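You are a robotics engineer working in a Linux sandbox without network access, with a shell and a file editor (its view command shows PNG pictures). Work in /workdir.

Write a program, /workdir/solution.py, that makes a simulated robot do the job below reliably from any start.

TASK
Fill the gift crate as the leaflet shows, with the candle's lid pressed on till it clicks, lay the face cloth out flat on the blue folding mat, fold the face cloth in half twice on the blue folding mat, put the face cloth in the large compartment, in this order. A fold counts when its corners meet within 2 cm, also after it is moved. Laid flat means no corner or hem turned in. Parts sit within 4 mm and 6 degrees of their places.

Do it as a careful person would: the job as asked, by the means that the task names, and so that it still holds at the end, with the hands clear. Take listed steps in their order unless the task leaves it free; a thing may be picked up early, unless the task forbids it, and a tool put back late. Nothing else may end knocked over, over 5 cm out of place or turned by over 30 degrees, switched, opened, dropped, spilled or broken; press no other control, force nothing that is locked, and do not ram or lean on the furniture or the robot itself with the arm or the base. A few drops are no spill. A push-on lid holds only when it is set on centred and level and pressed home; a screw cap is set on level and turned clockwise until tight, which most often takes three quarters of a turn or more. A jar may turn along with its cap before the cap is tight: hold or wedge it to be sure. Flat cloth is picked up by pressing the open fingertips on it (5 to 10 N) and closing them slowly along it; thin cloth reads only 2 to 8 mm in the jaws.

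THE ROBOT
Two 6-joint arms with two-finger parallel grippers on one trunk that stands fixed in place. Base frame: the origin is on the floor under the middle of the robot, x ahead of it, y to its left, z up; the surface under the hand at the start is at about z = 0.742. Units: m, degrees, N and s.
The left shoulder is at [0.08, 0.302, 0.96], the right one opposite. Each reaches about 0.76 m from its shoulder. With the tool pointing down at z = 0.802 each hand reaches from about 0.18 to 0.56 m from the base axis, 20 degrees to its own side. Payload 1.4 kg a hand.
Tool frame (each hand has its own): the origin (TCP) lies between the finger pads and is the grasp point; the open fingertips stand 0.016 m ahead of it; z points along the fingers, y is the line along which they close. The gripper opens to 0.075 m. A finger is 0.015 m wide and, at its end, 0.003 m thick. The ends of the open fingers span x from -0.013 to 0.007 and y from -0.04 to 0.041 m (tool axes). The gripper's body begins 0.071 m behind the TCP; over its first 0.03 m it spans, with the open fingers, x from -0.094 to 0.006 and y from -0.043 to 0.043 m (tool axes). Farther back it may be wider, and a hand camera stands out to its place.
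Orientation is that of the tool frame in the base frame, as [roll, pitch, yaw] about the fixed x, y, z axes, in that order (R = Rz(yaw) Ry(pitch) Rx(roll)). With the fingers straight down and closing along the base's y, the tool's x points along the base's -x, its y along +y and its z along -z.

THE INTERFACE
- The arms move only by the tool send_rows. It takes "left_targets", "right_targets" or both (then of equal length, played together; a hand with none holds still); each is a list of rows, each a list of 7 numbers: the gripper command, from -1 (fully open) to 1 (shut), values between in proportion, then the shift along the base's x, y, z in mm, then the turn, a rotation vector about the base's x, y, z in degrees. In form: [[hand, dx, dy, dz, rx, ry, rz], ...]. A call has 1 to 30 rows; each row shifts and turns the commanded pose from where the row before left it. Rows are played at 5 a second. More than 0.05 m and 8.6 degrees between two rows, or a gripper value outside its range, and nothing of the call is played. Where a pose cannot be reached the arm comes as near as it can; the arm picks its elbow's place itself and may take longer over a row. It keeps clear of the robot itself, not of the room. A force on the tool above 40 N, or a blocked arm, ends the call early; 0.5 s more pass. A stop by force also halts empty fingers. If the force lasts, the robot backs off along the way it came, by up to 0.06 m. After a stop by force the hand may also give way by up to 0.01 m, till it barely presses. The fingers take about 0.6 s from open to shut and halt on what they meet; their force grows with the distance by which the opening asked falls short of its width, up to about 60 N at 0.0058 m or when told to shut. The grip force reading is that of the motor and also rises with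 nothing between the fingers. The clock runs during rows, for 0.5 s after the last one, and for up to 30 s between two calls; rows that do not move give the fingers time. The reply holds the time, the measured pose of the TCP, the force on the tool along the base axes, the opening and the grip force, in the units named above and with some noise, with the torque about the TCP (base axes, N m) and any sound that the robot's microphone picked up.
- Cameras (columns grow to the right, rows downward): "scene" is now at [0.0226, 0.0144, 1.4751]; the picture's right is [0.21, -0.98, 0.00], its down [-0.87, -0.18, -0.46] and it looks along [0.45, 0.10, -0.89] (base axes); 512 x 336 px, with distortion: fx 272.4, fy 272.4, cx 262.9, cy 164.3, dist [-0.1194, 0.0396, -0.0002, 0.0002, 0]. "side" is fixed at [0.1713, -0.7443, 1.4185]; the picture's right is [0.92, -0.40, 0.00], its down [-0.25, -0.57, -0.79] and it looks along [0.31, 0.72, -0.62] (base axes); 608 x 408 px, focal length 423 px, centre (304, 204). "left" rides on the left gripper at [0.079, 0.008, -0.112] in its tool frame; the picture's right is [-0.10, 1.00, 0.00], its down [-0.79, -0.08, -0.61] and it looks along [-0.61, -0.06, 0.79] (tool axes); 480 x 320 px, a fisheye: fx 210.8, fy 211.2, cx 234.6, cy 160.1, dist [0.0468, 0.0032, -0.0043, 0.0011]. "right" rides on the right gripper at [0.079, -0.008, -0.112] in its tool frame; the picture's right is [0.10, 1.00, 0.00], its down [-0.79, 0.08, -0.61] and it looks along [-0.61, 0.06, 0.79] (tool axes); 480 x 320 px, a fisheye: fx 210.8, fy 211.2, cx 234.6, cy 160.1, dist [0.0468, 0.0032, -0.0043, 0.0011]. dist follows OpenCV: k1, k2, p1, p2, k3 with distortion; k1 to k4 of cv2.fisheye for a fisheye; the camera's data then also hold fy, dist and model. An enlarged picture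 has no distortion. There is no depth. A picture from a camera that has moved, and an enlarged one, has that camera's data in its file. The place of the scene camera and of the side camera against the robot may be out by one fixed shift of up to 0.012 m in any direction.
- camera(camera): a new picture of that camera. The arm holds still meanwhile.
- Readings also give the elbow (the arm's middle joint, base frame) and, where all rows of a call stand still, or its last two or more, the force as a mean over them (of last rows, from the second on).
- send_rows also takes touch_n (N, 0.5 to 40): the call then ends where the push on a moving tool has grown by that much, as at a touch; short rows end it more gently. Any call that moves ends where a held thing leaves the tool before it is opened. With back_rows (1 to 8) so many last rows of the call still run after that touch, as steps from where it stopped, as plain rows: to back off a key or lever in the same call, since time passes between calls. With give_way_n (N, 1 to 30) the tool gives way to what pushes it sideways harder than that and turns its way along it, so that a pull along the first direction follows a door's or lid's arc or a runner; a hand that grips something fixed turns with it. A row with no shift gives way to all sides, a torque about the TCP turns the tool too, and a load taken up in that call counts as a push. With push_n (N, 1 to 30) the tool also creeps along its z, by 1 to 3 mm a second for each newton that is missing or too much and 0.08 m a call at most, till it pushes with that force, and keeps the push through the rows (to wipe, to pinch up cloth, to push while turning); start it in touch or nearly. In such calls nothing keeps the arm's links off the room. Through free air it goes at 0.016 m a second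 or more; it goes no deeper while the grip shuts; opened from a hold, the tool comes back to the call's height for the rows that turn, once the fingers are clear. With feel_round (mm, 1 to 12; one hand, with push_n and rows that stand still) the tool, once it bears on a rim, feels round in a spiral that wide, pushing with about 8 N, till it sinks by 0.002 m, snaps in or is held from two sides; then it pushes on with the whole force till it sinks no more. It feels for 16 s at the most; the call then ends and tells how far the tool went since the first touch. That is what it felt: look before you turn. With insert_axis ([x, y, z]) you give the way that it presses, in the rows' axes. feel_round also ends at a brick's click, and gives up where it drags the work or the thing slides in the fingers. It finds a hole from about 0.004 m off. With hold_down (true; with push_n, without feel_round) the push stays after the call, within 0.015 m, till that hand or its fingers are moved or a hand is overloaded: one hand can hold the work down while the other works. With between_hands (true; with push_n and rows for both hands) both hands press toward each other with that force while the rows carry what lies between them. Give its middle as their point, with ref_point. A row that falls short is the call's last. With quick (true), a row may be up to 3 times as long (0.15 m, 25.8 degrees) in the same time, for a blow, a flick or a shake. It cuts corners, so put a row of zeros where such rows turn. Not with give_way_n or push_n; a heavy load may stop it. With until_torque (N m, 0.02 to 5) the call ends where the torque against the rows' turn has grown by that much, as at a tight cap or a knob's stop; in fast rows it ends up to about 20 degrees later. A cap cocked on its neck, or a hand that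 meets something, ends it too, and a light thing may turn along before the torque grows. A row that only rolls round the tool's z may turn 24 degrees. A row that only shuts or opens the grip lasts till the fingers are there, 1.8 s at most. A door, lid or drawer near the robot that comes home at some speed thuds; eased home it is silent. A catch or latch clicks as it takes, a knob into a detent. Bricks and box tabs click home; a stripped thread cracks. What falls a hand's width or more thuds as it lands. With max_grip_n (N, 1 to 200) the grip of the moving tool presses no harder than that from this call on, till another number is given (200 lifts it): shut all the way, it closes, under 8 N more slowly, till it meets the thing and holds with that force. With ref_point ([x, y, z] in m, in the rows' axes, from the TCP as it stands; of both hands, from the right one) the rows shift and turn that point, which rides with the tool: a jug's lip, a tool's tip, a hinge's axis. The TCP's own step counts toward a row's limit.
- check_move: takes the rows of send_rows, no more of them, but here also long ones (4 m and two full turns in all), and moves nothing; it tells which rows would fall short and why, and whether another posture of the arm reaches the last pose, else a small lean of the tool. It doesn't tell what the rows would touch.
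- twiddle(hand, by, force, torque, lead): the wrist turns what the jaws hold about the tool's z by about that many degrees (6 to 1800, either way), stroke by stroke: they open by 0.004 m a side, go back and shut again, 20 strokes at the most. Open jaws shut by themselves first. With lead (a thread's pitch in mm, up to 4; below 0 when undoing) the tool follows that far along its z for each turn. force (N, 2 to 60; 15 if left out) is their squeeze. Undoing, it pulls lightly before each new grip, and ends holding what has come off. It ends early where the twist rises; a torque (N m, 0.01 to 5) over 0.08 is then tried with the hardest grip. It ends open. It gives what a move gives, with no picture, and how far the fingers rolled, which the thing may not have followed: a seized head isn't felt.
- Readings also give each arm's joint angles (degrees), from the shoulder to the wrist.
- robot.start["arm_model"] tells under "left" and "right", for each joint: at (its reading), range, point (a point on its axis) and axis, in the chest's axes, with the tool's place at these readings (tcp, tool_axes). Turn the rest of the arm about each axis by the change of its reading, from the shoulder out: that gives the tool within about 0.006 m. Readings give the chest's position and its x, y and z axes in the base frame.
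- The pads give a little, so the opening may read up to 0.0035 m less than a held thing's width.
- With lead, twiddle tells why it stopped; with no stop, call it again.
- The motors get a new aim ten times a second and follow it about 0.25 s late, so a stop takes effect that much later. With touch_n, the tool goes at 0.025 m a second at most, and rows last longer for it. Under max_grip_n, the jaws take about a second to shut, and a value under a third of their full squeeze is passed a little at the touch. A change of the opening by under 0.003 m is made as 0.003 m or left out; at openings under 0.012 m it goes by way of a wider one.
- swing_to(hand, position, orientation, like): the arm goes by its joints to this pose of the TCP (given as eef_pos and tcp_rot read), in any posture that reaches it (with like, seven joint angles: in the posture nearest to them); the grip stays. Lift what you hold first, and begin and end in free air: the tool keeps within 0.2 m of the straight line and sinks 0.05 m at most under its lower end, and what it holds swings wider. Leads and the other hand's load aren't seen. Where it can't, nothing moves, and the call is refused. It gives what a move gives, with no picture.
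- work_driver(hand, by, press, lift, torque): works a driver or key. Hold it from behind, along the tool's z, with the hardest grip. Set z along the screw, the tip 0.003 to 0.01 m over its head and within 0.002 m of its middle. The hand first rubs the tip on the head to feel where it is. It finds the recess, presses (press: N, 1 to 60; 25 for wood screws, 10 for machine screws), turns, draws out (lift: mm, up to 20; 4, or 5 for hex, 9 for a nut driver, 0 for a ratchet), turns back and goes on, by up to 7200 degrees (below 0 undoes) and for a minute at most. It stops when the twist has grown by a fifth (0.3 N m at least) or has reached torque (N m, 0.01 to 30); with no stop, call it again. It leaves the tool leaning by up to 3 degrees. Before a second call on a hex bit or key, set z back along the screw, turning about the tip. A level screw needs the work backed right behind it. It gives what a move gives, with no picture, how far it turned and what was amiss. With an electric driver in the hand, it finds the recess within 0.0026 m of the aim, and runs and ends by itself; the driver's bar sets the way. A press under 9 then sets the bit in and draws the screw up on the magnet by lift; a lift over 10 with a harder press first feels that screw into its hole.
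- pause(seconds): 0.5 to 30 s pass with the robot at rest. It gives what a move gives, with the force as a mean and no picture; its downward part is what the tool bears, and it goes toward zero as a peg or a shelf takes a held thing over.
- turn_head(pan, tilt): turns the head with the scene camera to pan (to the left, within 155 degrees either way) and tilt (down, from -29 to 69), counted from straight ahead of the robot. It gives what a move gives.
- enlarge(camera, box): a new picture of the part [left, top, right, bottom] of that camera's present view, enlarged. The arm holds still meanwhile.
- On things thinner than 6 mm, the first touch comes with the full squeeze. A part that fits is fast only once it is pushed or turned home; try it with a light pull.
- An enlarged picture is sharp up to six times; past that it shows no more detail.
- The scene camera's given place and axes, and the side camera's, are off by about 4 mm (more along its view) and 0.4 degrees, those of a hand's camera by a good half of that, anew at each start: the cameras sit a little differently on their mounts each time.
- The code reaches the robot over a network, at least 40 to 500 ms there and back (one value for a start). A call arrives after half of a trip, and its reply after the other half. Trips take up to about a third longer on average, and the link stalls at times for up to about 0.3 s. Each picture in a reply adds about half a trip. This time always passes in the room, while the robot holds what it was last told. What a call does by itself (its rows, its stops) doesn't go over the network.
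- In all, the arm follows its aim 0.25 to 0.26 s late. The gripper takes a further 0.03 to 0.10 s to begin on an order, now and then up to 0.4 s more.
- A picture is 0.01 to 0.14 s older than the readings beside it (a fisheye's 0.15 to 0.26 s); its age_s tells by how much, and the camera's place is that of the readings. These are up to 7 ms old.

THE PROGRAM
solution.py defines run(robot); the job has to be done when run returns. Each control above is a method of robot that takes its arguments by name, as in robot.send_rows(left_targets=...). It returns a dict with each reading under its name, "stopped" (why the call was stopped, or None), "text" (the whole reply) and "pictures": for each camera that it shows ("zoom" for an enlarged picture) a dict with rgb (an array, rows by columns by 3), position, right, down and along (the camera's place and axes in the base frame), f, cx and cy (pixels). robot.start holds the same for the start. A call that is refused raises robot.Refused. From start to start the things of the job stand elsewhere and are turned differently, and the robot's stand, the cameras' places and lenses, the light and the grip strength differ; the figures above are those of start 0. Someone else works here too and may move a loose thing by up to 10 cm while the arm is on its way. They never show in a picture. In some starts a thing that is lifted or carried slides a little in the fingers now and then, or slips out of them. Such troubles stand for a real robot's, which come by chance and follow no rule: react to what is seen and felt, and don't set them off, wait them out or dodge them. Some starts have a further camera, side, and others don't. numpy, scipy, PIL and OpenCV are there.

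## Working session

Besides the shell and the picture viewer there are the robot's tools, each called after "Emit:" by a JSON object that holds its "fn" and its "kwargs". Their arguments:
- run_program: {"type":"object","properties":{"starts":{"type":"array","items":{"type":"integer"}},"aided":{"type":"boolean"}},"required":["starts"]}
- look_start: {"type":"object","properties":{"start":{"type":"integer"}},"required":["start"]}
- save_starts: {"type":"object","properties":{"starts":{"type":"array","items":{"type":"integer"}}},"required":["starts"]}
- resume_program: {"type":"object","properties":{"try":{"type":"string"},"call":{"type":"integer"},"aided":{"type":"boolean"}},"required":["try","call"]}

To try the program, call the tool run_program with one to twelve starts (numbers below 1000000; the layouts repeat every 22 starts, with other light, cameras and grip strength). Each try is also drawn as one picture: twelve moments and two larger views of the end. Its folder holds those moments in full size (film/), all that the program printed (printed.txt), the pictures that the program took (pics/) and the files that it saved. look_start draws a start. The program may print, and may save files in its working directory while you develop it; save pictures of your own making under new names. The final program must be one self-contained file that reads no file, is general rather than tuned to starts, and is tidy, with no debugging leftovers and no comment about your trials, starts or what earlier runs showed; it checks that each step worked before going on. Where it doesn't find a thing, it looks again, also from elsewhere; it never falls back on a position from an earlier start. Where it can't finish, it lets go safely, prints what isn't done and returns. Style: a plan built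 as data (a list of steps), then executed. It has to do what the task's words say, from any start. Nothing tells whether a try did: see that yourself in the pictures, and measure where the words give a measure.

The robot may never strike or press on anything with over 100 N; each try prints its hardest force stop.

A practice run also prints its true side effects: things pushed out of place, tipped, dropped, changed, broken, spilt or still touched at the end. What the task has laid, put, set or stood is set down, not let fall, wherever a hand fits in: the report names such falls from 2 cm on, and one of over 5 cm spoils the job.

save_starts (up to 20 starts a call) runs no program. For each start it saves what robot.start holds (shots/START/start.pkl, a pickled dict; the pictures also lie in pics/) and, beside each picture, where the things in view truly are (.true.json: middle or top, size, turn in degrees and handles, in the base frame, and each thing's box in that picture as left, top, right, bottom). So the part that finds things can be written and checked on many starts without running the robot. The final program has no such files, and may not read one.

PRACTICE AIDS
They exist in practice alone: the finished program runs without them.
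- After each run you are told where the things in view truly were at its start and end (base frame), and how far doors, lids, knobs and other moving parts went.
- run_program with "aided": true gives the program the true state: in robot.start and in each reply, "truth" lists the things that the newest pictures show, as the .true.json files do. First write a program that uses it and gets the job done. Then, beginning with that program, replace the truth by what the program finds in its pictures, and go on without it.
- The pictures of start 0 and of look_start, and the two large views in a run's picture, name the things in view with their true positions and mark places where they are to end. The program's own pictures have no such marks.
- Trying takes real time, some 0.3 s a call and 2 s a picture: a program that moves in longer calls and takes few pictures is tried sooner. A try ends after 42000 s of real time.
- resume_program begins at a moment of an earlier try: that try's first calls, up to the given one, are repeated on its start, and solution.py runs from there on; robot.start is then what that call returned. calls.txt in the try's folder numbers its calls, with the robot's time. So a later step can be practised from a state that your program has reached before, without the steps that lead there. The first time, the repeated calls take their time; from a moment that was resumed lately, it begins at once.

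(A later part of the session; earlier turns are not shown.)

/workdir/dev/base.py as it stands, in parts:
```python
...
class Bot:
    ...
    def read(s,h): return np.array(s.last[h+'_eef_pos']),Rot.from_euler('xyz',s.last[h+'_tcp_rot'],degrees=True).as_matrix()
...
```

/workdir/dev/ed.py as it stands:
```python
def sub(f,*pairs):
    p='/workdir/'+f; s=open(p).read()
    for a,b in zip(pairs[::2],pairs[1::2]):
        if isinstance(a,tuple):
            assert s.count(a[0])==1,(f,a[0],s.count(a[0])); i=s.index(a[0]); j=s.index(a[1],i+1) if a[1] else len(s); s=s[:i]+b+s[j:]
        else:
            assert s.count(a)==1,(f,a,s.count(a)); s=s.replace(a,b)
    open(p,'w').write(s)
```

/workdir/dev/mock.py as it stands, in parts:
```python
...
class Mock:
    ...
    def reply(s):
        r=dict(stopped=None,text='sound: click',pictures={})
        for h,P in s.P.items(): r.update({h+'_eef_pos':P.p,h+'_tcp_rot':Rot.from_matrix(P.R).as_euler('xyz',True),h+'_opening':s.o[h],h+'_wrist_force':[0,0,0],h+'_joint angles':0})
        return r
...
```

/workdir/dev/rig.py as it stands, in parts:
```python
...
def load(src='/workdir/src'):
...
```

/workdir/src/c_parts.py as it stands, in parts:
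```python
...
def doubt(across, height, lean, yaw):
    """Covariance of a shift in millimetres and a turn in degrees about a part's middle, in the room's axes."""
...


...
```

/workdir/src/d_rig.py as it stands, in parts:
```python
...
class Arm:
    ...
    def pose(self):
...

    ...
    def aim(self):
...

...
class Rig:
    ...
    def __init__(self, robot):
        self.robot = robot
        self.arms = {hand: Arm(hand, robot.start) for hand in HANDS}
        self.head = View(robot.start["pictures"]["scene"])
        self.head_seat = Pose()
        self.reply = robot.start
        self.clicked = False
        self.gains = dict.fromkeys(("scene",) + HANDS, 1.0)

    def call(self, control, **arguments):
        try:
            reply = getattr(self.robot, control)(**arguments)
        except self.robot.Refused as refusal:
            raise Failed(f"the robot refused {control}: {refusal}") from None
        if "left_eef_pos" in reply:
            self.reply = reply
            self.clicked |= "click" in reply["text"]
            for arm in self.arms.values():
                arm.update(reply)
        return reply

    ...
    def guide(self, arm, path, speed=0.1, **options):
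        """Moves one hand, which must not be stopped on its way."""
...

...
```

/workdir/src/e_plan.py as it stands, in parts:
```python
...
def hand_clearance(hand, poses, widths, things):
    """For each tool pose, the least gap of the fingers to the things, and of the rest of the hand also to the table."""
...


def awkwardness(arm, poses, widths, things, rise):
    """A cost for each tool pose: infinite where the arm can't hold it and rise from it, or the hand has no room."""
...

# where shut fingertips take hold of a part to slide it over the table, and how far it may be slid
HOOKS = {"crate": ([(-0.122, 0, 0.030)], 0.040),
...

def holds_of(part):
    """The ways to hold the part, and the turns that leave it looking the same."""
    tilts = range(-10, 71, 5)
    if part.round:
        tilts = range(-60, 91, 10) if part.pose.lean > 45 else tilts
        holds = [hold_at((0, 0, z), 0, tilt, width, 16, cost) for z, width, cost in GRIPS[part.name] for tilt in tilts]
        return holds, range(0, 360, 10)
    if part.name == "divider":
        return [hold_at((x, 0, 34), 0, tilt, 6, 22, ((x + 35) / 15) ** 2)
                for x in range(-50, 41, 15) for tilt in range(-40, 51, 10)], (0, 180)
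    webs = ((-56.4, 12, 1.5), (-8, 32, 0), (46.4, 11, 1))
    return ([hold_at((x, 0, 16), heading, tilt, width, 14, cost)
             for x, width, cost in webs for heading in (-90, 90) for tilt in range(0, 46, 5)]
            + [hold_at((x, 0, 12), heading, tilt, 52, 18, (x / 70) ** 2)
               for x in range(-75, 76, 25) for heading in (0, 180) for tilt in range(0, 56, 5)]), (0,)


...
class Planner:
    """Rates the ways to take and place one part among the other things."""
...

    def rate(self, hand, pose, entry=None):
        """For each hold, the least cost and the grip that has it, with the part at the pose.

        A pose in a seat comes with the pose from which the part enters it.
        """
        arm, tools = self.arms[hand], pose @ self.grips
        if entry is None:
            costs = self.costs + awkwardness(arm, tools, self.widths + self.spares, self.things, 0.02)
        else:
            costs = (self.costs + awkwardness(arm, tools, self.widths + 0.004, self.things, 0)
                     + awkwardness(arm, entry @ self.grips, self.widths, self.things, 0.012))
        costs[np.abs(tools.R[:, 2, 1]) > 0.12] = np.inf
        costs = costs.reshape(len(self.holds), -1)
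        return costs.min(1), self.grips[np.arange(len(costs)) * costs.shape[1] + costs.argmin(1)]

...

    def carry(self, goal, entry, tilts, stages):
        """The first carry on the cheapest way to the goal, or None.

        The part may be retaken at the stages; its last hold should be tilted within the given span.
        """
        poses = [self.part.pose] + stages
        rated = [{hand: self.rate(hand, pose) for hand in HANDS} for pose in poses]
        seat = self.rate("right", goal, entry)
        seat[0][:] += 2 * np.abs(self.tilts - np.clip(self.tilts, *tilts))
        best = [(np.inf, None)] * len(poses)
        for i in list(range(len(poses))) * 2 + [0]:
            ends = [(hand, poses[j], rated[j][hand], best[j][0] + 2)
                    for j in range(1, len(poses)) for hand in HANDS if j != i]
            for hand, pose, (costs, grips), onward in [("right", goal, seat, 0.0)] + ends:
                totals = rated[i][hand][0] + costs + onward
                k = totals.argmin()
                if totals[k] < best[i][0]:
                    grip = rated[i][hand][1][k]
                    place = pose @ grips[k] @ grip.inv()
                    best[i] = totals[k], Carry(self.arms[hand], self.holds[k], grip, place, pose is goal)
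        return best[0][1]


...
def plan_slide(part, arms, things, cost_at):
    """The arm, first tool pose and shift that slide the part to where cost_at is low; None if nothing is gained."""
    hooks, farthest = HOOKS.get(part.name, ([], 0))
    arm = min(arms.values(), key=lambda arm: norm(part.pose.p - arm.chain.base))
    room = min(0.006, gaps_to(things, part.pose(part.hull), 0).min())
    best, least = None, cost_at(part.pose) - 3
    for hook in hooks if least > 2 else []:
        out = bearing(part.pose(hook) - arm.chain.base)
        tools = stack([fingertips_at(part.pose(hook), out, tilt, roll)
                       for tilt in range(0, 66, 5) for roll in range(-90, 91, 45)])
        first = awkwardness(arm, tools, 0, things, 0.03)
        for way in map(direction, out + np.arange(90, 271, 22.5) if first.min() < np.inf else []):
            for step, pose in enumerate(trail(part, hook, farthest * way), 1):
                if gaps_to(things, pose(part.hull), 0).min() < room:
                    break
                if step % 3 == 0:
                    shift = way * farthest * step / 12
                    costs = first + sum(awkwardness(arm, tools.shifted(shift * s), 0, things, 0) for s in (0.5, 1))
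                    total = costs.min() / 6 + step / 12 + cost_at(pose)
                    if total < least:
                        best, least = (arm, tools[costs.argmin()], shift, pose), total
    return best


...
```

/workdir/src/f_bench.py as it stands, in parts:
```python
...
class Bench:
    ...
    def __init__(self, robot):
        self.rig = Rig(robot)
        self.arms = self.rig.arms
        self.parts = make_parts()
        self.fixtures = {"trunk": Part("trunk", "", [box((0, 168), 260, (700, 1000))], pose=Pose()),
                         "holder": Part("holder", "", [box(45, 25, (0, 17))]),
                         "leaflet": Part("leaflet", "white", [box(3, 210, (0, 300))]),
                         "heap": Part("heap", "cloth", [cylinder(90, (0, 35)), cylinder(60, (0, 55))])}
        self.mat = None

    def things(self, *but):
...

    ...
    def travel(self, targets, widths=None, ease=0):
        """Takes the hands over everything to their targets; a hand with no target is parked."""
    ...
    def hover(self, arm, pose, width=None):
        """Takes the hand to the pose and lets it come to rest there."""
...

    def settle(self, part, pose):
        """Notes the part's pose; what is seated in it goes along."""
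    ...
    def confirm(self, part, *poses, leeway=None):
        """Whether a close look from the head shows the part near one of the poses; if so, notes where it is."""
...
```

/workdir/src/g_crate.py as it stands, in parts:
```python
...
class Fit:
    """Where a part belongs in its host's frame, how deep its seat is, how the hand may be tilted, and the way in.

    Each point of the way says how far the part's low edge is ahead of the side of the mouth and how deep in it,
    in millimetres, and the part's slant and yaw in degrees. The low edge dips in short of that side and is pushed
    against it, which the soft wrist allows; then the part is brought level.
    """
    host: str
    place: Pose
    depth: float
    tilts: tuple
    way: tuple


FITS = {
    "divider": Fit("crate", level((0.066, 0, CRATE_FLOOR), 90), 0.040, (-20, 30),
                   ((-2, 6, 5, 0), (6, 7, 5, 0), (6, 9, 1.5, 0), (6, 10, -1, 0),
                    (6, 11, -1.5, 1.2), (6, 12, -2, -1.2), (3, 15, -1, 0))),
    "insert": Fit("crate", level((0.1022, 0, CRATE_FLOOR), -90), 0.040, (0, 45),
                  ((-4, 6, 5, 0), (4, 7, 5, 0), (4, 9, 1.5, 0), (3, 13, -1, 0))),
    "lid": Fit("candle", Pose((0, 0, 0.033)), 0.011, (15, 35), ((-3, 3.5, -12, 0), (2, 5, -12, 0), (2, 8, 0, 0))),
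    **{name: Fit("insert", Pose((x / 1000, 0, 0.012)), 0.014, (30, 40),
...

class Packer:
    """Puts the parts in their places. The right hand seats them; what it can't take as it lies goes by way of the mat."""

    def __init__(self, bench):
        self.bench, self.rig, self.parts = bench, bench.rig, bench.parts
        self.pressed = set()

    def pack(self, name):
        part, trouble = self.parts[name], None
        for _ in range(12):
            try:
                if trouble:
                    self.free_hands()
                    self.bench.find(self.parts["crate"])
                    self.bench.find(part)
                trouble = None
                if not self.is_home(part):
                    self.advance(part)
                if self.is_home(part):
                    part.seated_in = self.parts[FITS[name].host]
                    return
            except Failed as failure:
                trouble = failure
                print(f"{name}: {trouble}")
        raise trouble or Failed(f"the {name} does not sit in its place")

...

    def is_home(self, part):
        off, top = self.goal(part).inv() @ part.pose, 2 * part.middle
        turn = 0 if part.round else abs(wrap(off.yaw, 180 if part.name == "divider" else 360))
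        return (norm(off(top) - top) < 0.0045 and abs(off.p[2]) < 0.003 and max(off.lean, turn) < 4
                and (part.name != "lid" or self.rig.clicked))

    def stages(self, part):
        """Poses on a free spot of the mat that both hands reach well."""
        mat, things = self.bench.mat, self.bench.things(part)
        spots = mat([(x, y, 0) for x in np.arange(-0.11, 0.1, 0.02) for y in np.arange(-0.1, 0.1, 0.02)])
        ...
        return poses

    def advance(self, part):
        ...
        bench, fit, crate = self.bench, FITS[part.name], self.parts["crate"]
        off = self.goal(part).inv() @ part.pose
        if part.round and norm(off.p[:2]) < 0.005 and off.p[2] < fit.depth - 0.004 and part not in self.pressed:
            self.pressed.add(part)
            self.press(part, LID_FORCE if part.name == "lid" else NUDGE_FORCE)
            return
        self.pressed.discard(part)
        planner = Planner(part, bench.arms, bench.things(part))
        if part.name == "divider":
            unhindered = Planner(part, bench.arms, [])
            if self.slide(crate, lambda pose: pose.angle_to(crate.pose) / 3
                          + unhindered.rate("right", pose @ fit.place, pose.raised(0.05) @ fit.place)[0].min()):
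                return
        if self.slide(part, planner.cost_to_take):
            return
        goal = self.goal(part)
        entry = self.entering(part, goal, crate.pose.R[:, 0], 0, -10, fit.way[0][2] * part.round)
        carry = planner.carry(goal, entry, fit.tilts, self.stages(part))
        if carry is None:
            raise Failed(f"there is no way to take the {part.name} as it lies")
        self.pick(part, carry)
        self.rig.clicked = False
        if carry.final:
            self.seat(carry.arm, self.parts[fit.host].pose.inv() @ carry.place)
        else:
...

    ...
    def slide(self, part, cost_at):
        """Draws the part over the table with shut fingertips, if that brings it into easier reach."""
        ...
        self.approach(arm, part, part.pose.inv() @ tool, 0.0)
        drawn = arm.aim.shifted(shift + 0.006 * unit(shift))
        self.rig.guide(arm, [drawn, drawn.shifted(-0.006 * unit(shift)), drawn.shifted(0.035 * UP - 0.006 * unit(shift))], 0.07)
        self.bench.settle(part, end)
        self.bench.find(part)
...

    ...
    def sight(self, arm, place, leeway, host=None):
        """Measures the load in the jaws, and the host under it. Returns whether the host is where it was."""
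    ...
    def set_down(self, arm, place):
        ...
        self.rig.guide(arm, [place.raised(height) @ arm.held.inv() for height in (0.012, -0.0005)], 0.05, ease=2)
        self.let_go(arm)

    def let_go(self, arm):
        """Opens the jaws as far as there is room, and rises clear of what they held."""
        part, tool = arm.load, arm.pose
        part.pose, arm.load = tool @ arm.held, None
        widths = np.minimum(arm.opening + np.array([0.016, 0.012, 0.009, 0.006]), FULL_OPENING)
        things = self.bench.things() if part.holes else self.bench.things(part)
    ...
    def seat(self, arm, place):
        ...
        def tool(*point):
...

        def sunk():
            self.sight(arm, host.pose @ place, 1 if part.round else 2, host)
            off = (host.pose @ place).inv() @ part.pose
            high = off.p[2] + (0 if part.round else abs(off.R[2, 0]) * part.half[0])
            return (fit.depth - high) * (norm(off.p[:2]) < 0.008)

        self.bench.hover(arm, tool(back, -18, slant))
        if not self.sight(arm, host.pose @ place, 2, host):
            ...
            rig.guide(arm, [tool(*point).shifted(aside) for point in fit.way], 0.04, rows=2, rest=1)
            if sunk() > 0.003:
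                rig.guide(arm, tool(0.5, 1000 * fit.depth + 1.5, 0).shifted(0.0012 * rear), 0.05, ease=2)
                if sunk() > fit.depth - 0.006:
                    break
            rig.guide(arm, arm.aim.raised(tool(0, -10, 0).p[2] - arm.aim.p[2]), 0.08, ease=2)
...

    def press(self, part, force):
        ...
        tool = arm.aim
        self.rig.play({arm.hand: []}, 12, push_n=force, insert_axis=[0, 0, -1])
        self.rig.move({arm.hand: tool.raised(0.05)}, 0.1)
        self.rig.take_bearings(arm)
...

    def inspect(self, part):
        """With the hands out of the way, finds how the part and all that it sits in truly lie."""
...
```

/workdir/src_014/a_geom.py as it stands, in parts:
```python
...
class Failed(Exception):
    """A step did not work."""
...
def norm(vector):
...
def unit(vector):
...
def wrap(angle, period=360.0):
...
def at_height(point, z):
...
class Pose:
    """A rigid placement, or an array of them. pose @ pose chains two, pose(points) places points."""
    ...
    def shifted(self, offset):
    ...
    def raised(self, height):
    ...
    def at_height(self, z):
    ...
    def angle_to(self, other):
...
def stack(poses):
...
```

```bash
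cd /workdir/dev; cp -r ../src ../src_015; cat > /tmp/e1.py <<'EOF'
from ed import sub
sub('src/d_rig.py','self.clicked = False','self.snapped = False','self.clicked |= "click" in reply["text"]','self.snapped |= "snap" in reply["text"] or "click" in reply["text"]')
sub('src/f_bench.py','box((0, 168), 260, (700, 1000))','box((0, 160), 420, (700, 970))')
sub('src/e_plan.py',
 ('# where shut fingertips take hold','\n\ndef holds_of'),
 '''# where shut fingertips take hold of a part to slide it over the table, how far it may be slid, and how far they bear down
HOOKS = {"crate": ([(-0.106, 0, 0.030)], 0.040, 0.0),
         "insert": ([(x / 1000, 0, 0.020) for x, radius in HOLES.values() if radius > 12], 0.12, 0.0),
         "lid": ([(0, 0, 0.013)], 0.09, 0.012)}
''',
 'hooks, farthest = HOOKS.get(part.name, ([], 0))','hooks, farthest, _ = HOOKS.get(part.name, ([], 0, 0))',
 ('    def rate(self, hand, pose, entry=None)','        costs[np.abs(tools'),
 '''    def rate(self, hand, pose, entries=None):
        """For each hold, the least cost and the grip that has it, with the part at the pose.

        A pose in a seat comes with the two poses from which the part enters it, with one or the other end first.
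        """
        arm, tools = self.arms[hand], pose @ self.grips
        if entries is None:
            costs = self.costs + awkwardness(arm, tools, self.widths + self.spares, self.things, 0.02)
        else:
            entering = entries[np.int_(self.grips.R[:, 0, 0] <= 0)] @ self.grips
            costs = (self.costs + awkwardness(arm, tools, self.widths + 0.004, self.things, 0)
                     + awkwardness(arm, entering, self.widths, self.things, 0.012))
''',
 'def carry(self, goal, entry, tilts, stages)','def carry(self, goal, entries, tilts, stages)',
 'seat = self.rate("right", goal, entry)','seat = self.rate("right", goal, entries)')
sub('src/g_crate.py',
 ('    """Where a part belongs','    Each point of the way'),
 '''    """Where a part belongs in its host's frame, how deep its seat is, how the hand may be tilted, the way in,
    and the force in newtons that presses it home.

''',
 '    way: tuple\n','    way: tuple\n    force: float = 8\n',
 ('    "lid": Fit(','\n\nclass Packer'),
 '''    "lid": Fit("candle", Pose((0, 0, 0.0365)), 0.0075, (15, 35), ((-3, 3.5, -12, 0), (1, 4.5, -12, 0), (0, 5.5, 0, 0)), 28),
    **{name: Fit("insert", Pose((x / 1000, 0, 0.012)), 0.014, (30, 40),
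                 ((-0.15 * radius, 3.5, 18, 0), (2, 5.5, 18, 0), (3, 5.5, 18, 0), (3, 8, 0, 0)), 28 if name == "candle" else 8)
       for name, (x, radius) in HOLES.items()}}

GRIP_FORCE = 40
CRATE_LEEWAY = 0.043
''',
 '        self.pressed = set()\n','        self.presses = 0\n        self.crate_spot = None\n',
 '''                    part.seated_in = self.parts[FITS[name].host]
''','''                    part.seated_in = self.parts[FITS[name].host]
                    if part.round:
                        part.pose = self.goal(part).at_height(part.pose.p[2])
''',
 ('    def is_home','    def stages'),
 '''    def entries(self, part, goal):
        """The part's poses right over the goal, ready to enter it with one or the other end first."""
        ways = [self.parts["crate"].pose.R[:, 0]] * 2 if part.round else [goal.R[:, 0], -goal.R[:, 0]]
        return stack([self.entering(part, goal, onward, 0, -10, FITS[part.name].way[0][2]) for onward in ways])

    def is_home(self, part):
        if part.name == "lid":
            return self.rig.snapped
        off, top = self.goal(part).inv() @ part.pose, 2 * part.middle
        turn = 0 if part.round else abs(wrap(off.yaw, 180 if part.name == "divider" else 360))
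        return norm(off(top) - top) < 0.0045 and abs(off.p[2]) < 0.0035 and max(off.lean, turn) < 4

''',
 ('        off = self.goal(part).inv() @ part.pose\n        if part.round and','        if carry is None'),
 '''        off = self.goal(part).inv() @ part.pose
        # the candle sits so tight that pulling it out again would take the insert along
        if part.round and norm(off.p[:2]) < 0.005 and off.p[2] < 0.7 * fit.depth and (self.presses < 2 or part.name == "candle"):
            self.press(part)
            return
        planner = Planner(part, bench.arms, bench.things(part))
        if part.name == "divider":
            unhindered = Planner(part, bench.arms, [])
            self.crate_spot = self.crate_spot or crate.pose

            def cost_with_crate_at(pose):
                goal = pose @ fit.place
                if norm(pose.p - self.crate_spot.p) > CRATE_LEEWAY and pose is not crate.pose:
                    return np.inf
                return pose.angle_to(crate.pose) / 3 + unhindered.rate("right", goal, self.entries(part, goal))[0].min()

            if self.slide(crate, cost_with_crate_at):
                return
        if self.slide(part, planner.cost_to_take):
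            return
        goal = self.goal(part)
        carry = planner.carry(goal, self.entries(part, goal), fit.tilts, self.stages(part))
''',
 '        self.rig.clicked = False\n','        self.rig.snapped, self.presses = False, 0\n',
 ('        drawn = arm.aim.shifted(shift','        self.bench.settle(part, end)'),
 '''        tool, way, steps = arm.aim, unit(shift), np.arange(0.003, 0.03, 0.001)
        gaps = hand_clearance(arm.hand, stack([tool.shifted((step - 0.003) * way) for step in steps]), 0, [part])[0]
        bearing_down = tool.raised(-HOOKS[part.name][2])
        drawn = bearing_down.shifted(shift + steps[np.argmax(gaps <= 0)] * way)
        eased = drawn.shifted(-0.006 * way)
        self.rig.guide(arm, [bearing_down, drawn, eased, eased.at_height(tool.p[2] + 0.035)], 0.07, rows=2)
''',
 ('        def sunk():','        self.bench.hover(arm, tool(back, -18'),
 '''        def sunk():
            self.sight(arm, host.pose @ place, 1 if part.round else 2, None if host.round else host)
            off = (host.pose @ place).inv() @ part.pose
            high = off.p[2] + (0 if part.round else abs(off.R[2, 0]) * part.half[0])
            return (fit.depth - high) * (norm(off.p[:2]) < 0.008)

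''',
 '''            if sunk() > 0.003:
                rig.guide(arm, tool(0.5, 1000 * fit.depth + 1.5, 0).shifted(0.0012 * rear), 0.05, ease=2)
                if sunk() > fit.depth - 0.006:
''','''            if sunk() > (0.002 if host.round else 0.003):
                bias = (0.0005 * onward + 0.0012 * rear) * (not host.round)
                rig.guide(arm, tool(0, 1000 * fit.depth + 1.5, 0).shifted(bias), 0.05, ease=2)
                if sunk() > max(fit.depth - 0.006, 0.003):
''',
 '''        self.let_go(arm)
        self.inspect(part)

    def press(self, part, force):''','''        self.let_go(arm)
        if host.round:
            self.press(part)
        else:
            self.inspect(part)

    def press(self, part):''',
 '''push_n=force, insert_axis=[0, 0, -1])
''','''push_n=FITS[part.name].force + min(2 * self.presses, 2), insert_axis=[0, 0, -1])
        self.presses += 1
''',
 ('    def inspect(self',None),
 '''    def review(self, part):
        """Finds how the part and all that it sits in truly lie; returns whether the part shows."""
        guesses, lean = [part.pose], 0
        if part.name in FITS:
            self.review(self.parts[FITS[part.name].host])
            guesses, lean = [self.goal(part), part.pose], 1.5
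        if part.round and part.seated_in:
            return True
        return self.bench.confirm(part, *guesses, leeway=doubt(2.5, lean, lean, 0 if part.round else 1))

    def inspect(self, part):
        self.bench.travel({})
        if not self.review(part) and not (part.name == "lid" and self.rig.snapped):
            raise Failed(f"the {part.name} is not seen in its place")
''')
EOF
PYTHONPATH=. python /tmp/e1.py; sed -i 's/sound: click/heard: snap/' mock.py; cat mock.py; cat cl.py exp2.py
```

```text
"""kinematic dry run with perfect perception"""
import sys; sys.path.insert(0,'/workdir/dev')
from instr import *
import json
from scipy.spatial.transform import Rotation as Rot
def layout(i):
    T={}
    for f in glob.glob(f'/workdir/shots/{i}/pics/*.true.json'):
        for t in json.load(open(f))['things']: T[t['name']]=t
    return T
class Mock:
    Refused=RuntimeError
    def __init__(s,S,i,verbose):
        s.S=S; s.start=pickle.load(open(f'/workdir/shots/{i}/start.pkl','rb')); s.n=0; s.clock=0; s.truth={}; s.v=verbose; s.i=i
        s.P={h:S.read_pose(s.start,h) for h in S.HANDS}; s.o={h:.075 for h in S.HANDS}; s.stop={h:0 for h in S.HANDS}; s.worst=1
    def log(s,*a):
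        t=' '.join(str(x) for x in a)
        if s.v or any(k in t for k in('SLIDE','PRINT','HIT')): print(s.i,'[%d %.0f]'%(s.n,s.clock),t)
    def reply(s):
        r=dict(stopped=None,text='heard: snap',pictures={})
        for h,P in s.P.items(): r.update({h+'_eef_pos':P.p,h+'_tcp_rot':Rot.from_matrix(P.R).as_euler('xyz',True),h+'_opening':s.o[h],h+'_wrist_force':[0,0,0],h+'_joint angles':0})
        return r
    def send_rows(s,**k):
        S=s.S; s.n+=1
        for h in S.HANDS:
            for r in k.get(h+'_targets',[]):
                assert S.norm(np.array(r[1:4]))<=50 and S.norm(np.array(r[4:]))<=8.6,r
                s.P[h]=S.Pose(s.P[h].p+np.array(r[1:4])/1000,S.rotation(np.radians(r[4:]))@s.P[h].R); s.o[h]=max((1-r[0])*.0375,s.stop[h])
                a=s.b.arms[h]; T=a.pose_at(a.chain.inverse(s.P[h])[0])
                for t in s.b.things(a.load):
                    f,b=S.hand_clearance(h,S.stack([T]),s.o[h],[t]); l=S.gaps_to([t],(T@a.held)(a.load.hull),0).min() if a.load and t.name!=S.FITS[a.load.name].host and t.name not in('holder','candle') else 1
                    if min(f[0],b[0],l)<-.0025: s.log('HIT',h,t.name,f,b,l)
        s.clock+=.5+.2*max(len(k.get(h+'_targets',[])) for h in S.HANDS)
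        if 'feel_round' in k: s.P['right']=s.P['right'].raised(-.008)
        return s.reply()
    def swing_to(s,**k): return s.reply()
    pause=swing_to
def dry(i,verbose=False,shift=0):
    S=load(); T=layout(i); m=Mock(S,i,verbose); b=m.b=S.Bench(m); os.chdir('/tmp')
    for a in b.arms.values(): a.errors[9]=shift/1000; a.errors[3]=np.radians(shift/4.4)
    S.GEAR_PLAY[:]=0
    for a in b.arms.values(): a.lags*=0
    S.track=lambda v,p,g,u,o=():S.Sighting(g,u,1.)
    S.Rig.look=lambda *a,**k:types.SimpleNamespace(pose=S.Pose())
    w=instrument(S,m,{}); b.mat=S.level(T['blue folding mat']['top'])
    w(S.Packer,'pick',pre=lambda self,p,c:m.stop.__setitem__(c.arm.hand,c.hold.width))
    w(S.Packer,'let_go',post=lambda r,self,a:m.stop.__setitem__(a.hand,0))
    for n,p in b.parts.items(): t=T[NAMES[n]]; p.pose=S.level(S.at_height(t['centre'],t['foot_top_z'][0]),t['yaw']+90*(n=='crate'))
    b.fixtures['holder'].pose=b.parts['divider'].pose.at_height(.74); b.fixtures['heap'].pose=S.level(S.at_height(T['face cloth']['centre'],.74))
    b.fixtures['leaflet'].pose=S.level(b.mat([.29,0,0]))@S.Pose(R=S.about(S.EY,15))
    b.rig.move(S.PARKED); k=S.Packer(b); t=time.process_time()
    try:
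        for n in('divider','insert','lip balm','lotion','shower gel','candle','bath salts','lid'): k.pack(n)
    except S.Failed as e: print('FAILED',e)
    print(i,'clock %.0f cpu %.1f'%(m.clock,time.process_time()-t))
if __name__=='__main__':
    if len(sys.argv)>2: dry(int(sys.argv[2]),True,float(sys.argv[1]))
    else:
        for i in range(22): dry(i,False,float(sys.argv[1]))
from rig import *
S=load(); globals().update({k:v for k,v in S.__dict__.items() if not k.startswith('__')})
TIP=np.array([.004,0,.0145])
class Lab:
    def __init__(s,rec):
        s.rec=rec; s.log=rec.log; s.g,s.mat=restore(rec); s.A=s.g.arms
    def see(s,tag,P=None,m=.18):
        s.g.look('scene',s.mat.p if P is None else P,m); return s.say(tag)
    def say(s,tag):
        t=s.rec.truth['face cloth']; c=np.array(t['own_corners'])
        s.log('CLOTH',tag,((c-s.mat.p)*1000).round().astype(int).tolist(),t['top_z'],t['lies_open'],[a.opening for a in s.A.values()]); return c
    def hand(s,h,tag=None,m=.06):
        s.g.look(h,s.A[h].pose(TIP),m)
        if tag: return s.say(tag)
    def side(s,P,hw=70):
        v=s.g.side; u=np.clip(v.project(np.array(P,float)),[hw,hw*.67],v.size-[hw,hw*.67])
        s.rec.enlarge(camera='side',box=[int(x) for x in(u[0]-hw,u[1]-hw*.67,u[0]+hw,u[1]+hw*.67)])
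    def tip(s,h,p,n,lean=0,tilt0=20,zs=(-.005,.03)):
        """jaws close along n; the fingers lean toward n by lean"""
        a=s.A[h]; rad=bearing(p-a.chain.base); hd=rad+wrap(bearing(n)+90-rad,180)
        if abs(n[0])>.8: hd=-90*SIDE[h]+wrap(bearing(n),180)
        for dev in range(0,50,5):
          for tilt in list(range(tilt0,51,5))+list(range(tilt0,-20,-5)):
            R=about(UP,dev*np.sign(wrap(rad-hd)))@about(np.cross(n,UP),lean)@attitude(hd,tilt); P=Pose(p-R@TIP,R); s.last=(dev,tilt)
            if min(a.joints_for(P.raised(z))[1] for z in zs)>2: return P
        raise Failed('reach %s'%p)
    def nip(s,spots,bite=.035,gap=.008,stack=.004,force=8,pin=1.,tilt=20,rows=6,peek=False):
        g=s.g; W=bite+gap; lean=np.degrees(np.arcsin(stack/W))
        T={h:s.tip(h,at_height(E+n*(bite-W/2),MAT_Z+stack/2),n,lean,tilt) for h,(E,n) in spots.items()}
        for h in T: s.A[h].width=W
        g.move({h:[P.raised(.06),P.raised(.02)] for h,P in T.items()})
        g.move({h:P for h,P in T.items()},speed=.06,rest=2)
        for _ in range(3):
            need={h:force-s.A[h].force[2] for h in T}
            if max(abs(x) for x in need.values())<2.5: break
            g.move({h:s.A[h].aim.raised(-np.clip(need[h]/1800,-.003,.006)) for h in T},rest=2)
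        for h in T: a=s.A[h]; s.log(h,'pressed',T[h].R[:,2],((a.pose.p-T[h].p)*1000).round(1),a.force)
        h0=list(T)[0]
        if peek: s.hand(h0)
        end={h:s.A[h].aim.shifted(pin*spots[h][1]*(W/2-stack)) for h in T}
        if peek: g.move({h:s.A[h].aim.toward(end[h],.5) for h in T},rows=rows//2,widths={h:W/2 for h in T}); s.hand(h0); rows-=rows//2
        if g.move(end,rows=rows,widths={h:0 for h in T},rest=1): g.grip({h:0 for h in T})
        for h in T: a=s.A[h]; s.log(h,'shut',a.opening,a.force,'tip in from edge',round(1000*(a.pose(TIP)-spots[h][0])@spots[h][1],1),'z',round(1000*(a.pose(TIP)[2]-MAT_Z),1))
        return s.hand(h0,'nipped')
    def away(s,hs=HANDS):
        s.g.move({h:[s.A[h].aim.raised(.05),Pose([.36,s.mat.p[1]+.3*SIDE[h],.90],attitude(-45*SIDE[h],15))] for h in hs})
    def save(s):
        s.g.call('pause',seconds=.5); checkpoint(s.rec,s.g,s.mat)
def experiment(fn):
    return guarded(lambda rec:fn(Lab(rec)))
def flat(v): return at_height(v,0)
def carry(b,goal,n2,lean,H=.10,low=.016):
    """goal: tip end points; n2: direction of the fold"""
    P={}
    for h,q in goal.items():
        a=b.A[h]; p=a.pose(TIP); R0=a.aim.R; q=at_height(q,MAT_Z)
        yaw=wrap(bearing(n2)-bearing(R0[:,1]),180)
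        for L in range(lean,-30,-5):
            P[h]=[]
            for t,z in((.05,.3*H),(.22,.78*H),(.5,H),(.78,.75*H),(.95,.35*H),(1,low)):
                R=about(np.cross(n2,UP),-L*t)@about(UP,yaw*min(1,2*t))@R0; P[h].append(Pose(p+(q-p)*t+UP*z-R@TIP,R))
            if min(a.joints_for(x)[1] for x in P[h][1:]+[P[h][-1].shifted(.045*n2)])>2: break
        b.log(h,'lean',L)
    b.g.move(P,speed=.14); h0=list(goal)[0]; b.hand(h0,'over',.1)
    for h in goal: b.log(h,'tip',((b.A[h].pose(TIP)-b.mat.p)*1000).round())
    b.g.grip({h:.024 for h in goal}); b.hand(h0,'open',.1)
    b.g.move({h:b.A[h].aim.shifted(.045*n2) for h in goal},speed=.06); b.hand(h0,'out',.1)
def fold1(b,bite=.028,short=.03,lean=50,inset=.02,peek=False,H=.10):
    g=b.g; c=b.say('flat'); far={'left':c[3],'right':c[2]}
    e=unit(flat(c[3]-c[2])); n=np.cross(UP,e)
    c=b.nip({h:(far[h]-SIDE[h]*e*inset,n) for h in HANDS},bite,tilt=40,peek=peek)
    e=unit(flat(c[0]-c[1])); n2=np.cross(UP,e); near={'left':c[0],'right':c[1]}
    carry(b,{h:near[h]-SIDE[h]*e*inset-short*n2 for h in HANDS},n2,lean,H)
    b.away(); return b.see('fold1')
def fold2(b,h='left',bite=.035,short=.035,lean=50,inset=.05,peek=True,H=.10,**k):
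    c=b.say('before2'); A,B=(c[1]+c[2])/2,(c[0]+c[3])/2
    if h=='right': A,B=B,A
    n=unit(flat(B-A)); e=np.cross(n,UP); e*=np.sign(e[0])
    A=A+n*min((c-A)@n)
    b.nip({h:(A+e*inset,n)},bite,stack=.008,tilt=20,peek=peek,**k)
    carry(b,{h:B+e*inset-short*n},n,lean,H,.026)
    b.away([h]); return b.see('fold2')
def stow(b,bite=.04,gap=.015,stack=.016,H=.11,peek=True):
    g=b.g; h='right'; a=b.A[h]; c=b.say('before stow'); t=b.rec.truth['face cloth']; cen=np.array(t['centre']); b.log(t)
    E=np.array([cen[0],c[:,1].mean()-.135,0])
    b.nip({h:(E,EY)},bite,gap,stack,tilt=20,peek=peek)
    p=a.pose(TIP); R=a.aim.R; q=np.array(b.rec.truth['large compartment']['top'])+[0,-.035,0]
    R1=about(EX,10)@attitude(0,5)
    P=lambda x,R:Pose(x-R@TIP,R)
    g.move({h:[P(p+[0,0,.05],R),P(p+[0,-.05,H],R)]},speed=.12); b.hand(h,'lifted',.16)
    g.move({h:[P(q+[0,.12,H],R1),P(q+[0,.04,.075],R1)]},speed=.12); b.hand(h,'wall',.16)
    g.move({h:[P(q+[0,.008,.04],R1),P(q+[0,0,.012],R1)]},speed=.1); b.hand(h,'down',.16)
    g.grip({h:.04}); g.move({h:[a.aim.shifted([0,-.005,.04]),a.aim.raised(.12),Pose([.26,-.50,.95],attitude(0,10))]})
    return b.see('end',q,.14)
from rig import *
S=load(); globals().update({k:v for k,v in S.__dict__.items() if not k.startswith('__')})
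def park(h): return Pose([.26,.50*SIDE[h],.95],attitude(0,10))
def setup(rec,survey=True):
    g=Rig(rec); log=rec.log; T=rec.truth
    g.move({h:park(h) for h in HANDS})
    v=g.turn_head(0,54)
    zone=np.array([[x,y,TABLE_Z] for x in np.arange(.3,.8,.02) for y in np.arange(-.55,.55,.02)])
    g.balance('scene',v,zone); free=zone[v.lookup(shrink(v.mask('table'),5),v.project(zone))]
    m=rough_mat(v)
    z=g.look('scene',m([[a*.18,b*.19,0] for a in(-1,1) for b in(-1,1)]))
    cam=locate_camera(z,m,.015,1.5)
    mat=level(T['blue folding mat']['top']); g.head_seat=z.reported.inv()@mat@m.inv()@cam
    if survey:
        for y in(.38,0,-.38): g.look('scene',mat([[.12,y+.2,0],[.12,y-.2,0],[.36,y,0.03],[-.15,y,0]]))
        for n in T:
            if n.split()[-1] in('bottle','stick','jar','candle','lid'): g.look('scene',T[n]['centre'],.06)
            if n.split()[-1] in('insert','divider'): g.look('scene',T[n]['centre'],.11)
        g.look('scene',mat([[a*.15,-.295+b*.12,0.02] for a in(-1,1) for b in(-1,1)]))
    for i,(dx,dy,up,hd,tilt) in enumerate(((-.02,.16,.14,40,10),(.06,.16,.08,0,25),(.11,.16,.10,35,35),(0,.15,.08,95,15),(-.09,.15,.07,40,25))):
        P={}
        for h in HANDS:
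            P[h]=Pose(mat([dx,dy*SIDE[h],up]),attitude(-hd*SIDE[h],tilt))
            P[h].p[2]=max(P[h].p[2],.86)
            for _ in range(20):
                if g.arms[h].joints_for(P[h])[1]<3: P[h]=P[h].shifted(-.01*EX)
        g.move(P,rest=2)
        for h in HANDS:
            a=g.arms[h]; v=g.look(h)
            if i==0: g.balance(h,v,free)
            c=locate_camera(v,mat)
            if c is None: log('no fix',h); continue
            log(h,'innov',(v.pose@a.mount.inv()).twist_to(c@a.mount.inv())*np.repeat([1000,57.3],3)); a.learn(v.reading,c)
            if i==0: g.look(h,a.pose([[0,.045,.02],[0,-.045,.02],[0,.045,-.02],[0,-.045,-.02]]),.005)
    return g,mat
TIP=np.array([.004,0,.0145])
def tipdown(a,p,heading,tilt0=20,zs=(-.005,.05)):
    rad=bearing(p-a.chain.base); best=None
    for hd in heading+np.array([0,10,20,30,40,50,60])*np.sign(wrap(rad-heading)):
      for tilt in range(tilt0,46 if p[2]<.8 else 75,5):
        R=attitude(hd,tilt); P=Pose(p-R@TIP,R)
        if min(a.joints_for(P.raised(z))[1] for z in zs)>2: return P
    raise Failed('reach %s'%p)
def pinch(g,rec,targets,width=.04,force=8):
    for h in targets: g.arms[h].width=width
    g.move({h:[P.raised(.06),P.raised(.02)] for h,P in targets.items()})
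    g.move({h:P.raised(0) for h,P in targets.items()},speed=.06,rest=2)
    for _ in range(3):
        need={h:force-g.arms[h].force[2] for h in targets}
        if max(abs(x) for x in need.values())<2.5: break
        g.move({h:g.arms[h].aim.raised(-np.clip(need[h]/2200,-.003,.004)) for h in targets},rest=2)
    for h in targets: a=g.arms[h]; rec.log(h,'pressed',((a.pose.p-targets[h].p)*1000).round(1),a.force)
    rows=[[float(x),0,0,.01*(-1)**i,0,0,0] for i,x in enumerate(np.r_[np.linspace(1-2*width/.075,1,7)[1:],1,1])]
    g.call('send_rows',**{h+'_targets':rows for h in targets})
    for h in targets: a=g.arms[h]; a.width=0; rec.log(h,'shut',a.opening,a.force)
    h=list(targets)[0]; g.look(h,g.arms[h].pose(TIP),.06)
def side(rec,P,hw=70):
    v=View(rec.start['pictures']['side']); u=v.project(np.array(P,float)); u=np.clip(u,[hw,hw*.67],v.size-[hw,hw*.67])
    rec.enlarge(camera='side',box=[int(x) for x in(u[0]-hw,u[1]-hw*.67,u[0]+hw,u[1]+hw*.67)])
VAR={2:(.04,.015),6:(.04,.03),15:(.03,.01),20:(.03,.02),18:(.05,.02),4:(.025,.018),12:(.04,.008),7:(.04,.022)}
@guarded
def run(rec):
    W,IN=VAR[int(os.getcwd().split('start')[-1])%22]
    g,mat=setup(rec); log=rec.log; L,R=g.arms['left'],g.arms['right']; x,y=mat.p[:2]; A=g.arms
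    def see(tag,P=None,m=.2):
        P=mat.p if P is None else P
        g.look('scene',P,m); t=rec.truth['face cloth']; log('CLOTH',tag,((np.array(t['own_corners'])-mat.p)*1000).round().astype(int).tolist(),t['top_z'],t['lies_open'],L.opening,R.opening); return np.array(t['own_corners'])
    def clear(hs=HANDS,w=.03):
        g.grip({h:w for h in hs}); g.move({h:A[h].aim.raised(.03) for h in hs},speed=.1); g.move({h:[A[h].aim.raised(.05),Pose([.36,y+.3*SIDE[h],.90],attitude(-45*SIDE[h],15))] for h in hs})
    c=see('start',rec.truth['face cloth']['centre'],.16); cen=np.array(rec.truth['face cloth']['centre'])
    g.move({'right':park('right')})
    d=unit(at_height(cen-c[2],0)); P=tipdown(L,at_height(c[2]+IN*1.4*d,MAT_Z),wrap(bearing(d)+90+30,180)-30)
    pinch(g,rec,{'left':P},W)
    Q=tipdown(L,mat([-.02,.0,.03]),-30); Q2=tipdown(L,mat([.04,-.13,.012]),-30)
    g.move({'left':[P.raised(.025),Q,Q2]},speed=.15); clear(['left']); c=see('dragged')
    cen=np.array(rec.truth['face cloth']['centre'])
    def edge(cl,cr,cen):
        e=unit(at_height(cl-cr,0)); n=np.cross(UP,e); n*=np.sign(n@(cen-cr))
        return {'left':tipdown(L,at_height(cl-.015*e+IN*n,MAT_Z),bearing(-e),25),'right':tipdown(R,at_height(cr+.015*e+IN*n,MAT_Z),bearing(e),25)}
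    pinch(g,rec,edge(c[3],c[2],cen),W)
    both=lambda dx,z,w:{h:tipdown(A[h],mat([dx,SIDE[h]*w/2,z]),-SIDE[h]*90,25,(0,)) for h in HANDS}
    def path(pts,**k):
        Q=[both(*p) for p in pts]; return g.move({h:[q[h] for q in Q] for h in HANDS},**k)
    g.move({h:A[h].aim.raised(.05) for h in HANDS})
    path([(-.10,.29,.225)],rest=2);see('hang',[x-.1,y,.88]); log(L.force,R.force)
    path([(-.15,.28,.225),(-.13,.22,.225),(-.02,.09,.225),(.07,.025,.225),(.10,.008,.225)],speed=.13); see('laid'); clear(); c=see('flat')
    cen=c.mean(0)
    E=edge(c[3],c[2],cen); pinch(g,rec,E,W)
    F=edge(c[0],c[1],cen)
    arc=lambda a,b,H:[a.toward(b,s).raised(z*H) for s,z in((.04,.3),(.2,.75),(.5,1),(.8,.65),(.97,.25))]+[b.raised(.012)]
    g.move({h:arc(E[h],F[h],.10) for h in HANDS},speed=.12); see('over'); g.look('left'); clear(); c=see('fold1')
    a,b=(c[1]+c[2])/2,(c[0]+c[3])/2; e=unit(at_height(b-a,0)); n=np.cross(e,UP)
    P=tipdown(L,at_height(b+.063*n-IN*e,MAT_Z),bearing(n)); Q=tipdown(L,at_height(a+.063*n+IN*e,MAT_Z+.006),bearing(n))
    pinch(g,rec,{'left':P},W); g.move({'left':arc(P,Q,.10)},speed=.12); see('over2'); g.look('left'); clear(['left']); c=see('fold2')
    P=tipdown(R,at_height(c.mean(0)+.06*n+(IN+.003)*e,MAT_Z),bearing(n))
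    pinch(g,rec,{'right':P},W+.01)
    t=lambda dy,z:tipdown(R,mat([-.035,-.295+dy,z]),0)
    g.move({'right':[P.shifted([0,.02,.06]),P.shifted([0,.04,.19]),t(.06,.19)]},speed=.12); see('carry',mat([0,-.25,.05]))
    g.move({'right':[t(.055,.12),t(0,.05),t(-.045,.022)]},speed=.1); g.look('right'); g.grip({'right':.03}); g.move({'right':[R.aim.raised(.1),park('right')]}); see('end',mat([0,-.295,0]),.15)
```

```bash
cd /workdir/dev; cat > /tmp/e2.py <<'EOF'
from ed import sub
sub('src/g_crate.py','        self.rig.snapped, self.presses = False, 0\n','        self.presses = 0\n',
'        part, trouble = self.parts[name], None\n','        part, trouble = self.parts[name], None\n        self.rig.snapped, self.presses = False, 0\n')
EOF
PYTHONPATH=. python /tmp/e2.py
python - <<'EOF'
s=open('mock.py').read()
s=s.replace("r=dict(stopped=None,text='heard: snap',pictures={})","r=dict(stopped=None,text=s.__dict__.pop('snd',''),pictures={})")
s=s.replace("        if 'feel_round' in k:","        if 'push_n' in k: s.snd='heard: snap'\n        if 'feel_round' in k:")
open('mock.py','w').write(s)
EOF
(python mock.py -10 > /tmp/mock_m10.txt 2>&1 &) ; ls ../runs | tr '\n' ' '; ls ../runs/006_start2/pics | tr '\n' ' '; cat show.py mont.py; python - <<'EOF'
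import json,glob
for f in glob.glob('/workdir/shots/2/pics/*scene.true.json'):
    for t in json.load(open(f))['things']:
        if 'cloth' in t['name'] or 'compart' in t['name']: print(t)
EOF
```

```text
003_start3 004_start3 004_start7 004_start9 005_start14 005_start15 005_start3 006_start12 006_start15 006_start18 006_start2 006_start20 006_start4 006_start6 006_start7 007_start2 008_start2 009_start2 010_start2 011_start2 012_start22 012_start23 012_start24 012_start25 012_start26 012_start27 012_start29 012_start32 012_start35 012_start38 012_start41 012_start43 013_start23 013_start24 013_start25 013_start26 014_start22 014_start23 014_start24 014_start25 014_start26 014_start27 014_start29 014_start32 014_start35 014_start38 014_start41 014_start43 015_start22 015_start23 015_start24 015_start25 015_start26 015_start27 015_start29 015_start32 015_start35 015_start38 015_start41 015_start43 000_left.json 000_left.png 000_right.json 000_right.png 000_scene.json 000_scene.png 000_side.json 000_side.png 003_scene.json 003_scene.png 004_zoom.json 004_zoom.png 005_zoom.json 005_zoom.png 006_zoom.json 006_zoom.png 007_zoom.json 007_zoom.png 008_zoom.json 008_zoom.png 009_zoom.json 009_zoom.png 010_zoom.json 010_zoom.png 011_zoom.json 011_zoom.png 012_zoom.json 012_zoom.png 013_zoom.json 013_zoom.png 014_zoom.json 014_zoom.png 015_zoom.json 015_zoom.png 016_zoom.json 016_zoom.png 019_left.json 019_left.png 020_zoom.json 020_zoom.png 021_right.json 021_right.png 022_zoom.json 022_zoom.png 025_left.json 025_left.png 026_right.json 026_right.png 028_left.json 028_left.png 029_right.json 029_right.png 032_left.json 032_left.png 033_right.json 033_right.png 035_left.json 035_left.png 036_right.json 036_right.png 037_zoom.json 037_zoom.png 045_zoom.json 045_zoom.png 051_zoom.json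 051_zoom.png 060_zoom.json 060_zoom.png 064_zoom.json 064_zoom.png 067_zoom.json 067_zoom.png 072_zoom.json 072_zoom.png 080_zoom.json 080_zoom.png 082_zoom.json 082_zoom.png 083_left.json 083_left.png 088_zoom.json 088_zoom.png 097_zoom.json 097_zoom.png 099_zoom.json 099_zoom.png 100_left.json 100_left.png 105_zoom.json 105_zoom.png 113_zoom.json 113_zoom.png 115_zoom.json 115_zoom.png 118_right.json 118_right.png 121_zoom.json 121_zoom.png # show.py rundir out cols scale calls(e.g. 5-20,33)
import sys; sys.path.insert(0,'/workdir/dev')
from rig import *
def sheet(ims,out,cols,w=512,h=340):
    M=np.zeros((h*((len(ims)+cols-1)//cols),w*cols,3),np.uint8)
    for k,(n,im) in enumerate(ims):
        s=min(w/im.shape[1],h/im.shape[0]); im=cv2.resize(im,(int(im.shape[1]*s),int(im.shape[0]*s)),interpolation=cv2.INTER_AREA if s<1 else cv2.INTER_CUBIC)
        cv2.putText(im,str(n),(3,14),0,.5,(255,255,255),3);cv2.putText(im,str(n),(3,14),0,.5,(255,0,0),1)
        M[k//cols*h:k//cols*h+im.shape[0],k%cols*w:k%cols*w+im.shape[1]]=im
    cv2.imwrite(out,M[...,::-1])
if __name__=='__main__':
    cols=int(sys.argv[1]); sc=float(sys.argv[2]); ims=[]
    for a in sys.argv[3:]:
        d,sel=(a+':1-9999').split(':')[:2]; C=calls('/workdir/runs/'+d.replace('_','_start'))
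        for part in sel.split(','):
            x=[int(v) for v in part.split('-')]
            for j,c in enumerate(C):
                i=c[2].get('n',j)
                if x[0]<=i<=x[-1]:
                    for k,p in unpack(c[2])['pictures'].items(): ims.append((f'{d} #{i}',p['rgb']))
    sheet(ims,'/workdir/view/a.png',cols,int(512*sc),int(340*sc)); print(len(ims))
import sys
from PIL import Image, ImageDraw
out=sys.argv[1]; cols=int(sys.argv[2]); sc=float(sys.argv[3]); fs=sys.argv[4:]
ims=[Image.open(f).convert('RGB') for f in fs]
ims=[i.resize((int(i.width*sc),int(i.height*sc)),Image.LANCZOS) for i in ims]
w=max(i.width for i in ims);h=max(i.height for i in ims)
M=Image.new('RGB',(w*cols,h*((len(ims)+cols-1)//cols)))
for k,i in enumerate(ims):
    M.paste(i,((k%cols)*w,(k//cols)*h)); ImageDraw.Draw(M).text(((k%cols)*w+2,(k//cols)*h+2),fs[k].split('/')[-1][:-4],fill=(255,0,0))
M.save(out)
{'name': 'face cloth', 'centre': [0.382, 0.375, 0.761], 'corners': [[0.348, 0.473, 0.754], [0.354, 0.234, 0.745], [0.436, 0.266, 0.765], [0.475, 0.428, 0.744]], 'top_z': 0.799, 'own_corners': [[0.411, 0.445, 0.748], [0.327, 0.389, 0.743], [0.354, 0.234, 0.745], [0.475, 0.428, 0.744]], 'lies_open': 0.33, 'box': [146, 131, 211, 170]}
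{'name': 'large compartment', 'top': [0.445, -0.23, 0.745], 'size': [0.186, 0.186], 'yaw': -90.0}
```

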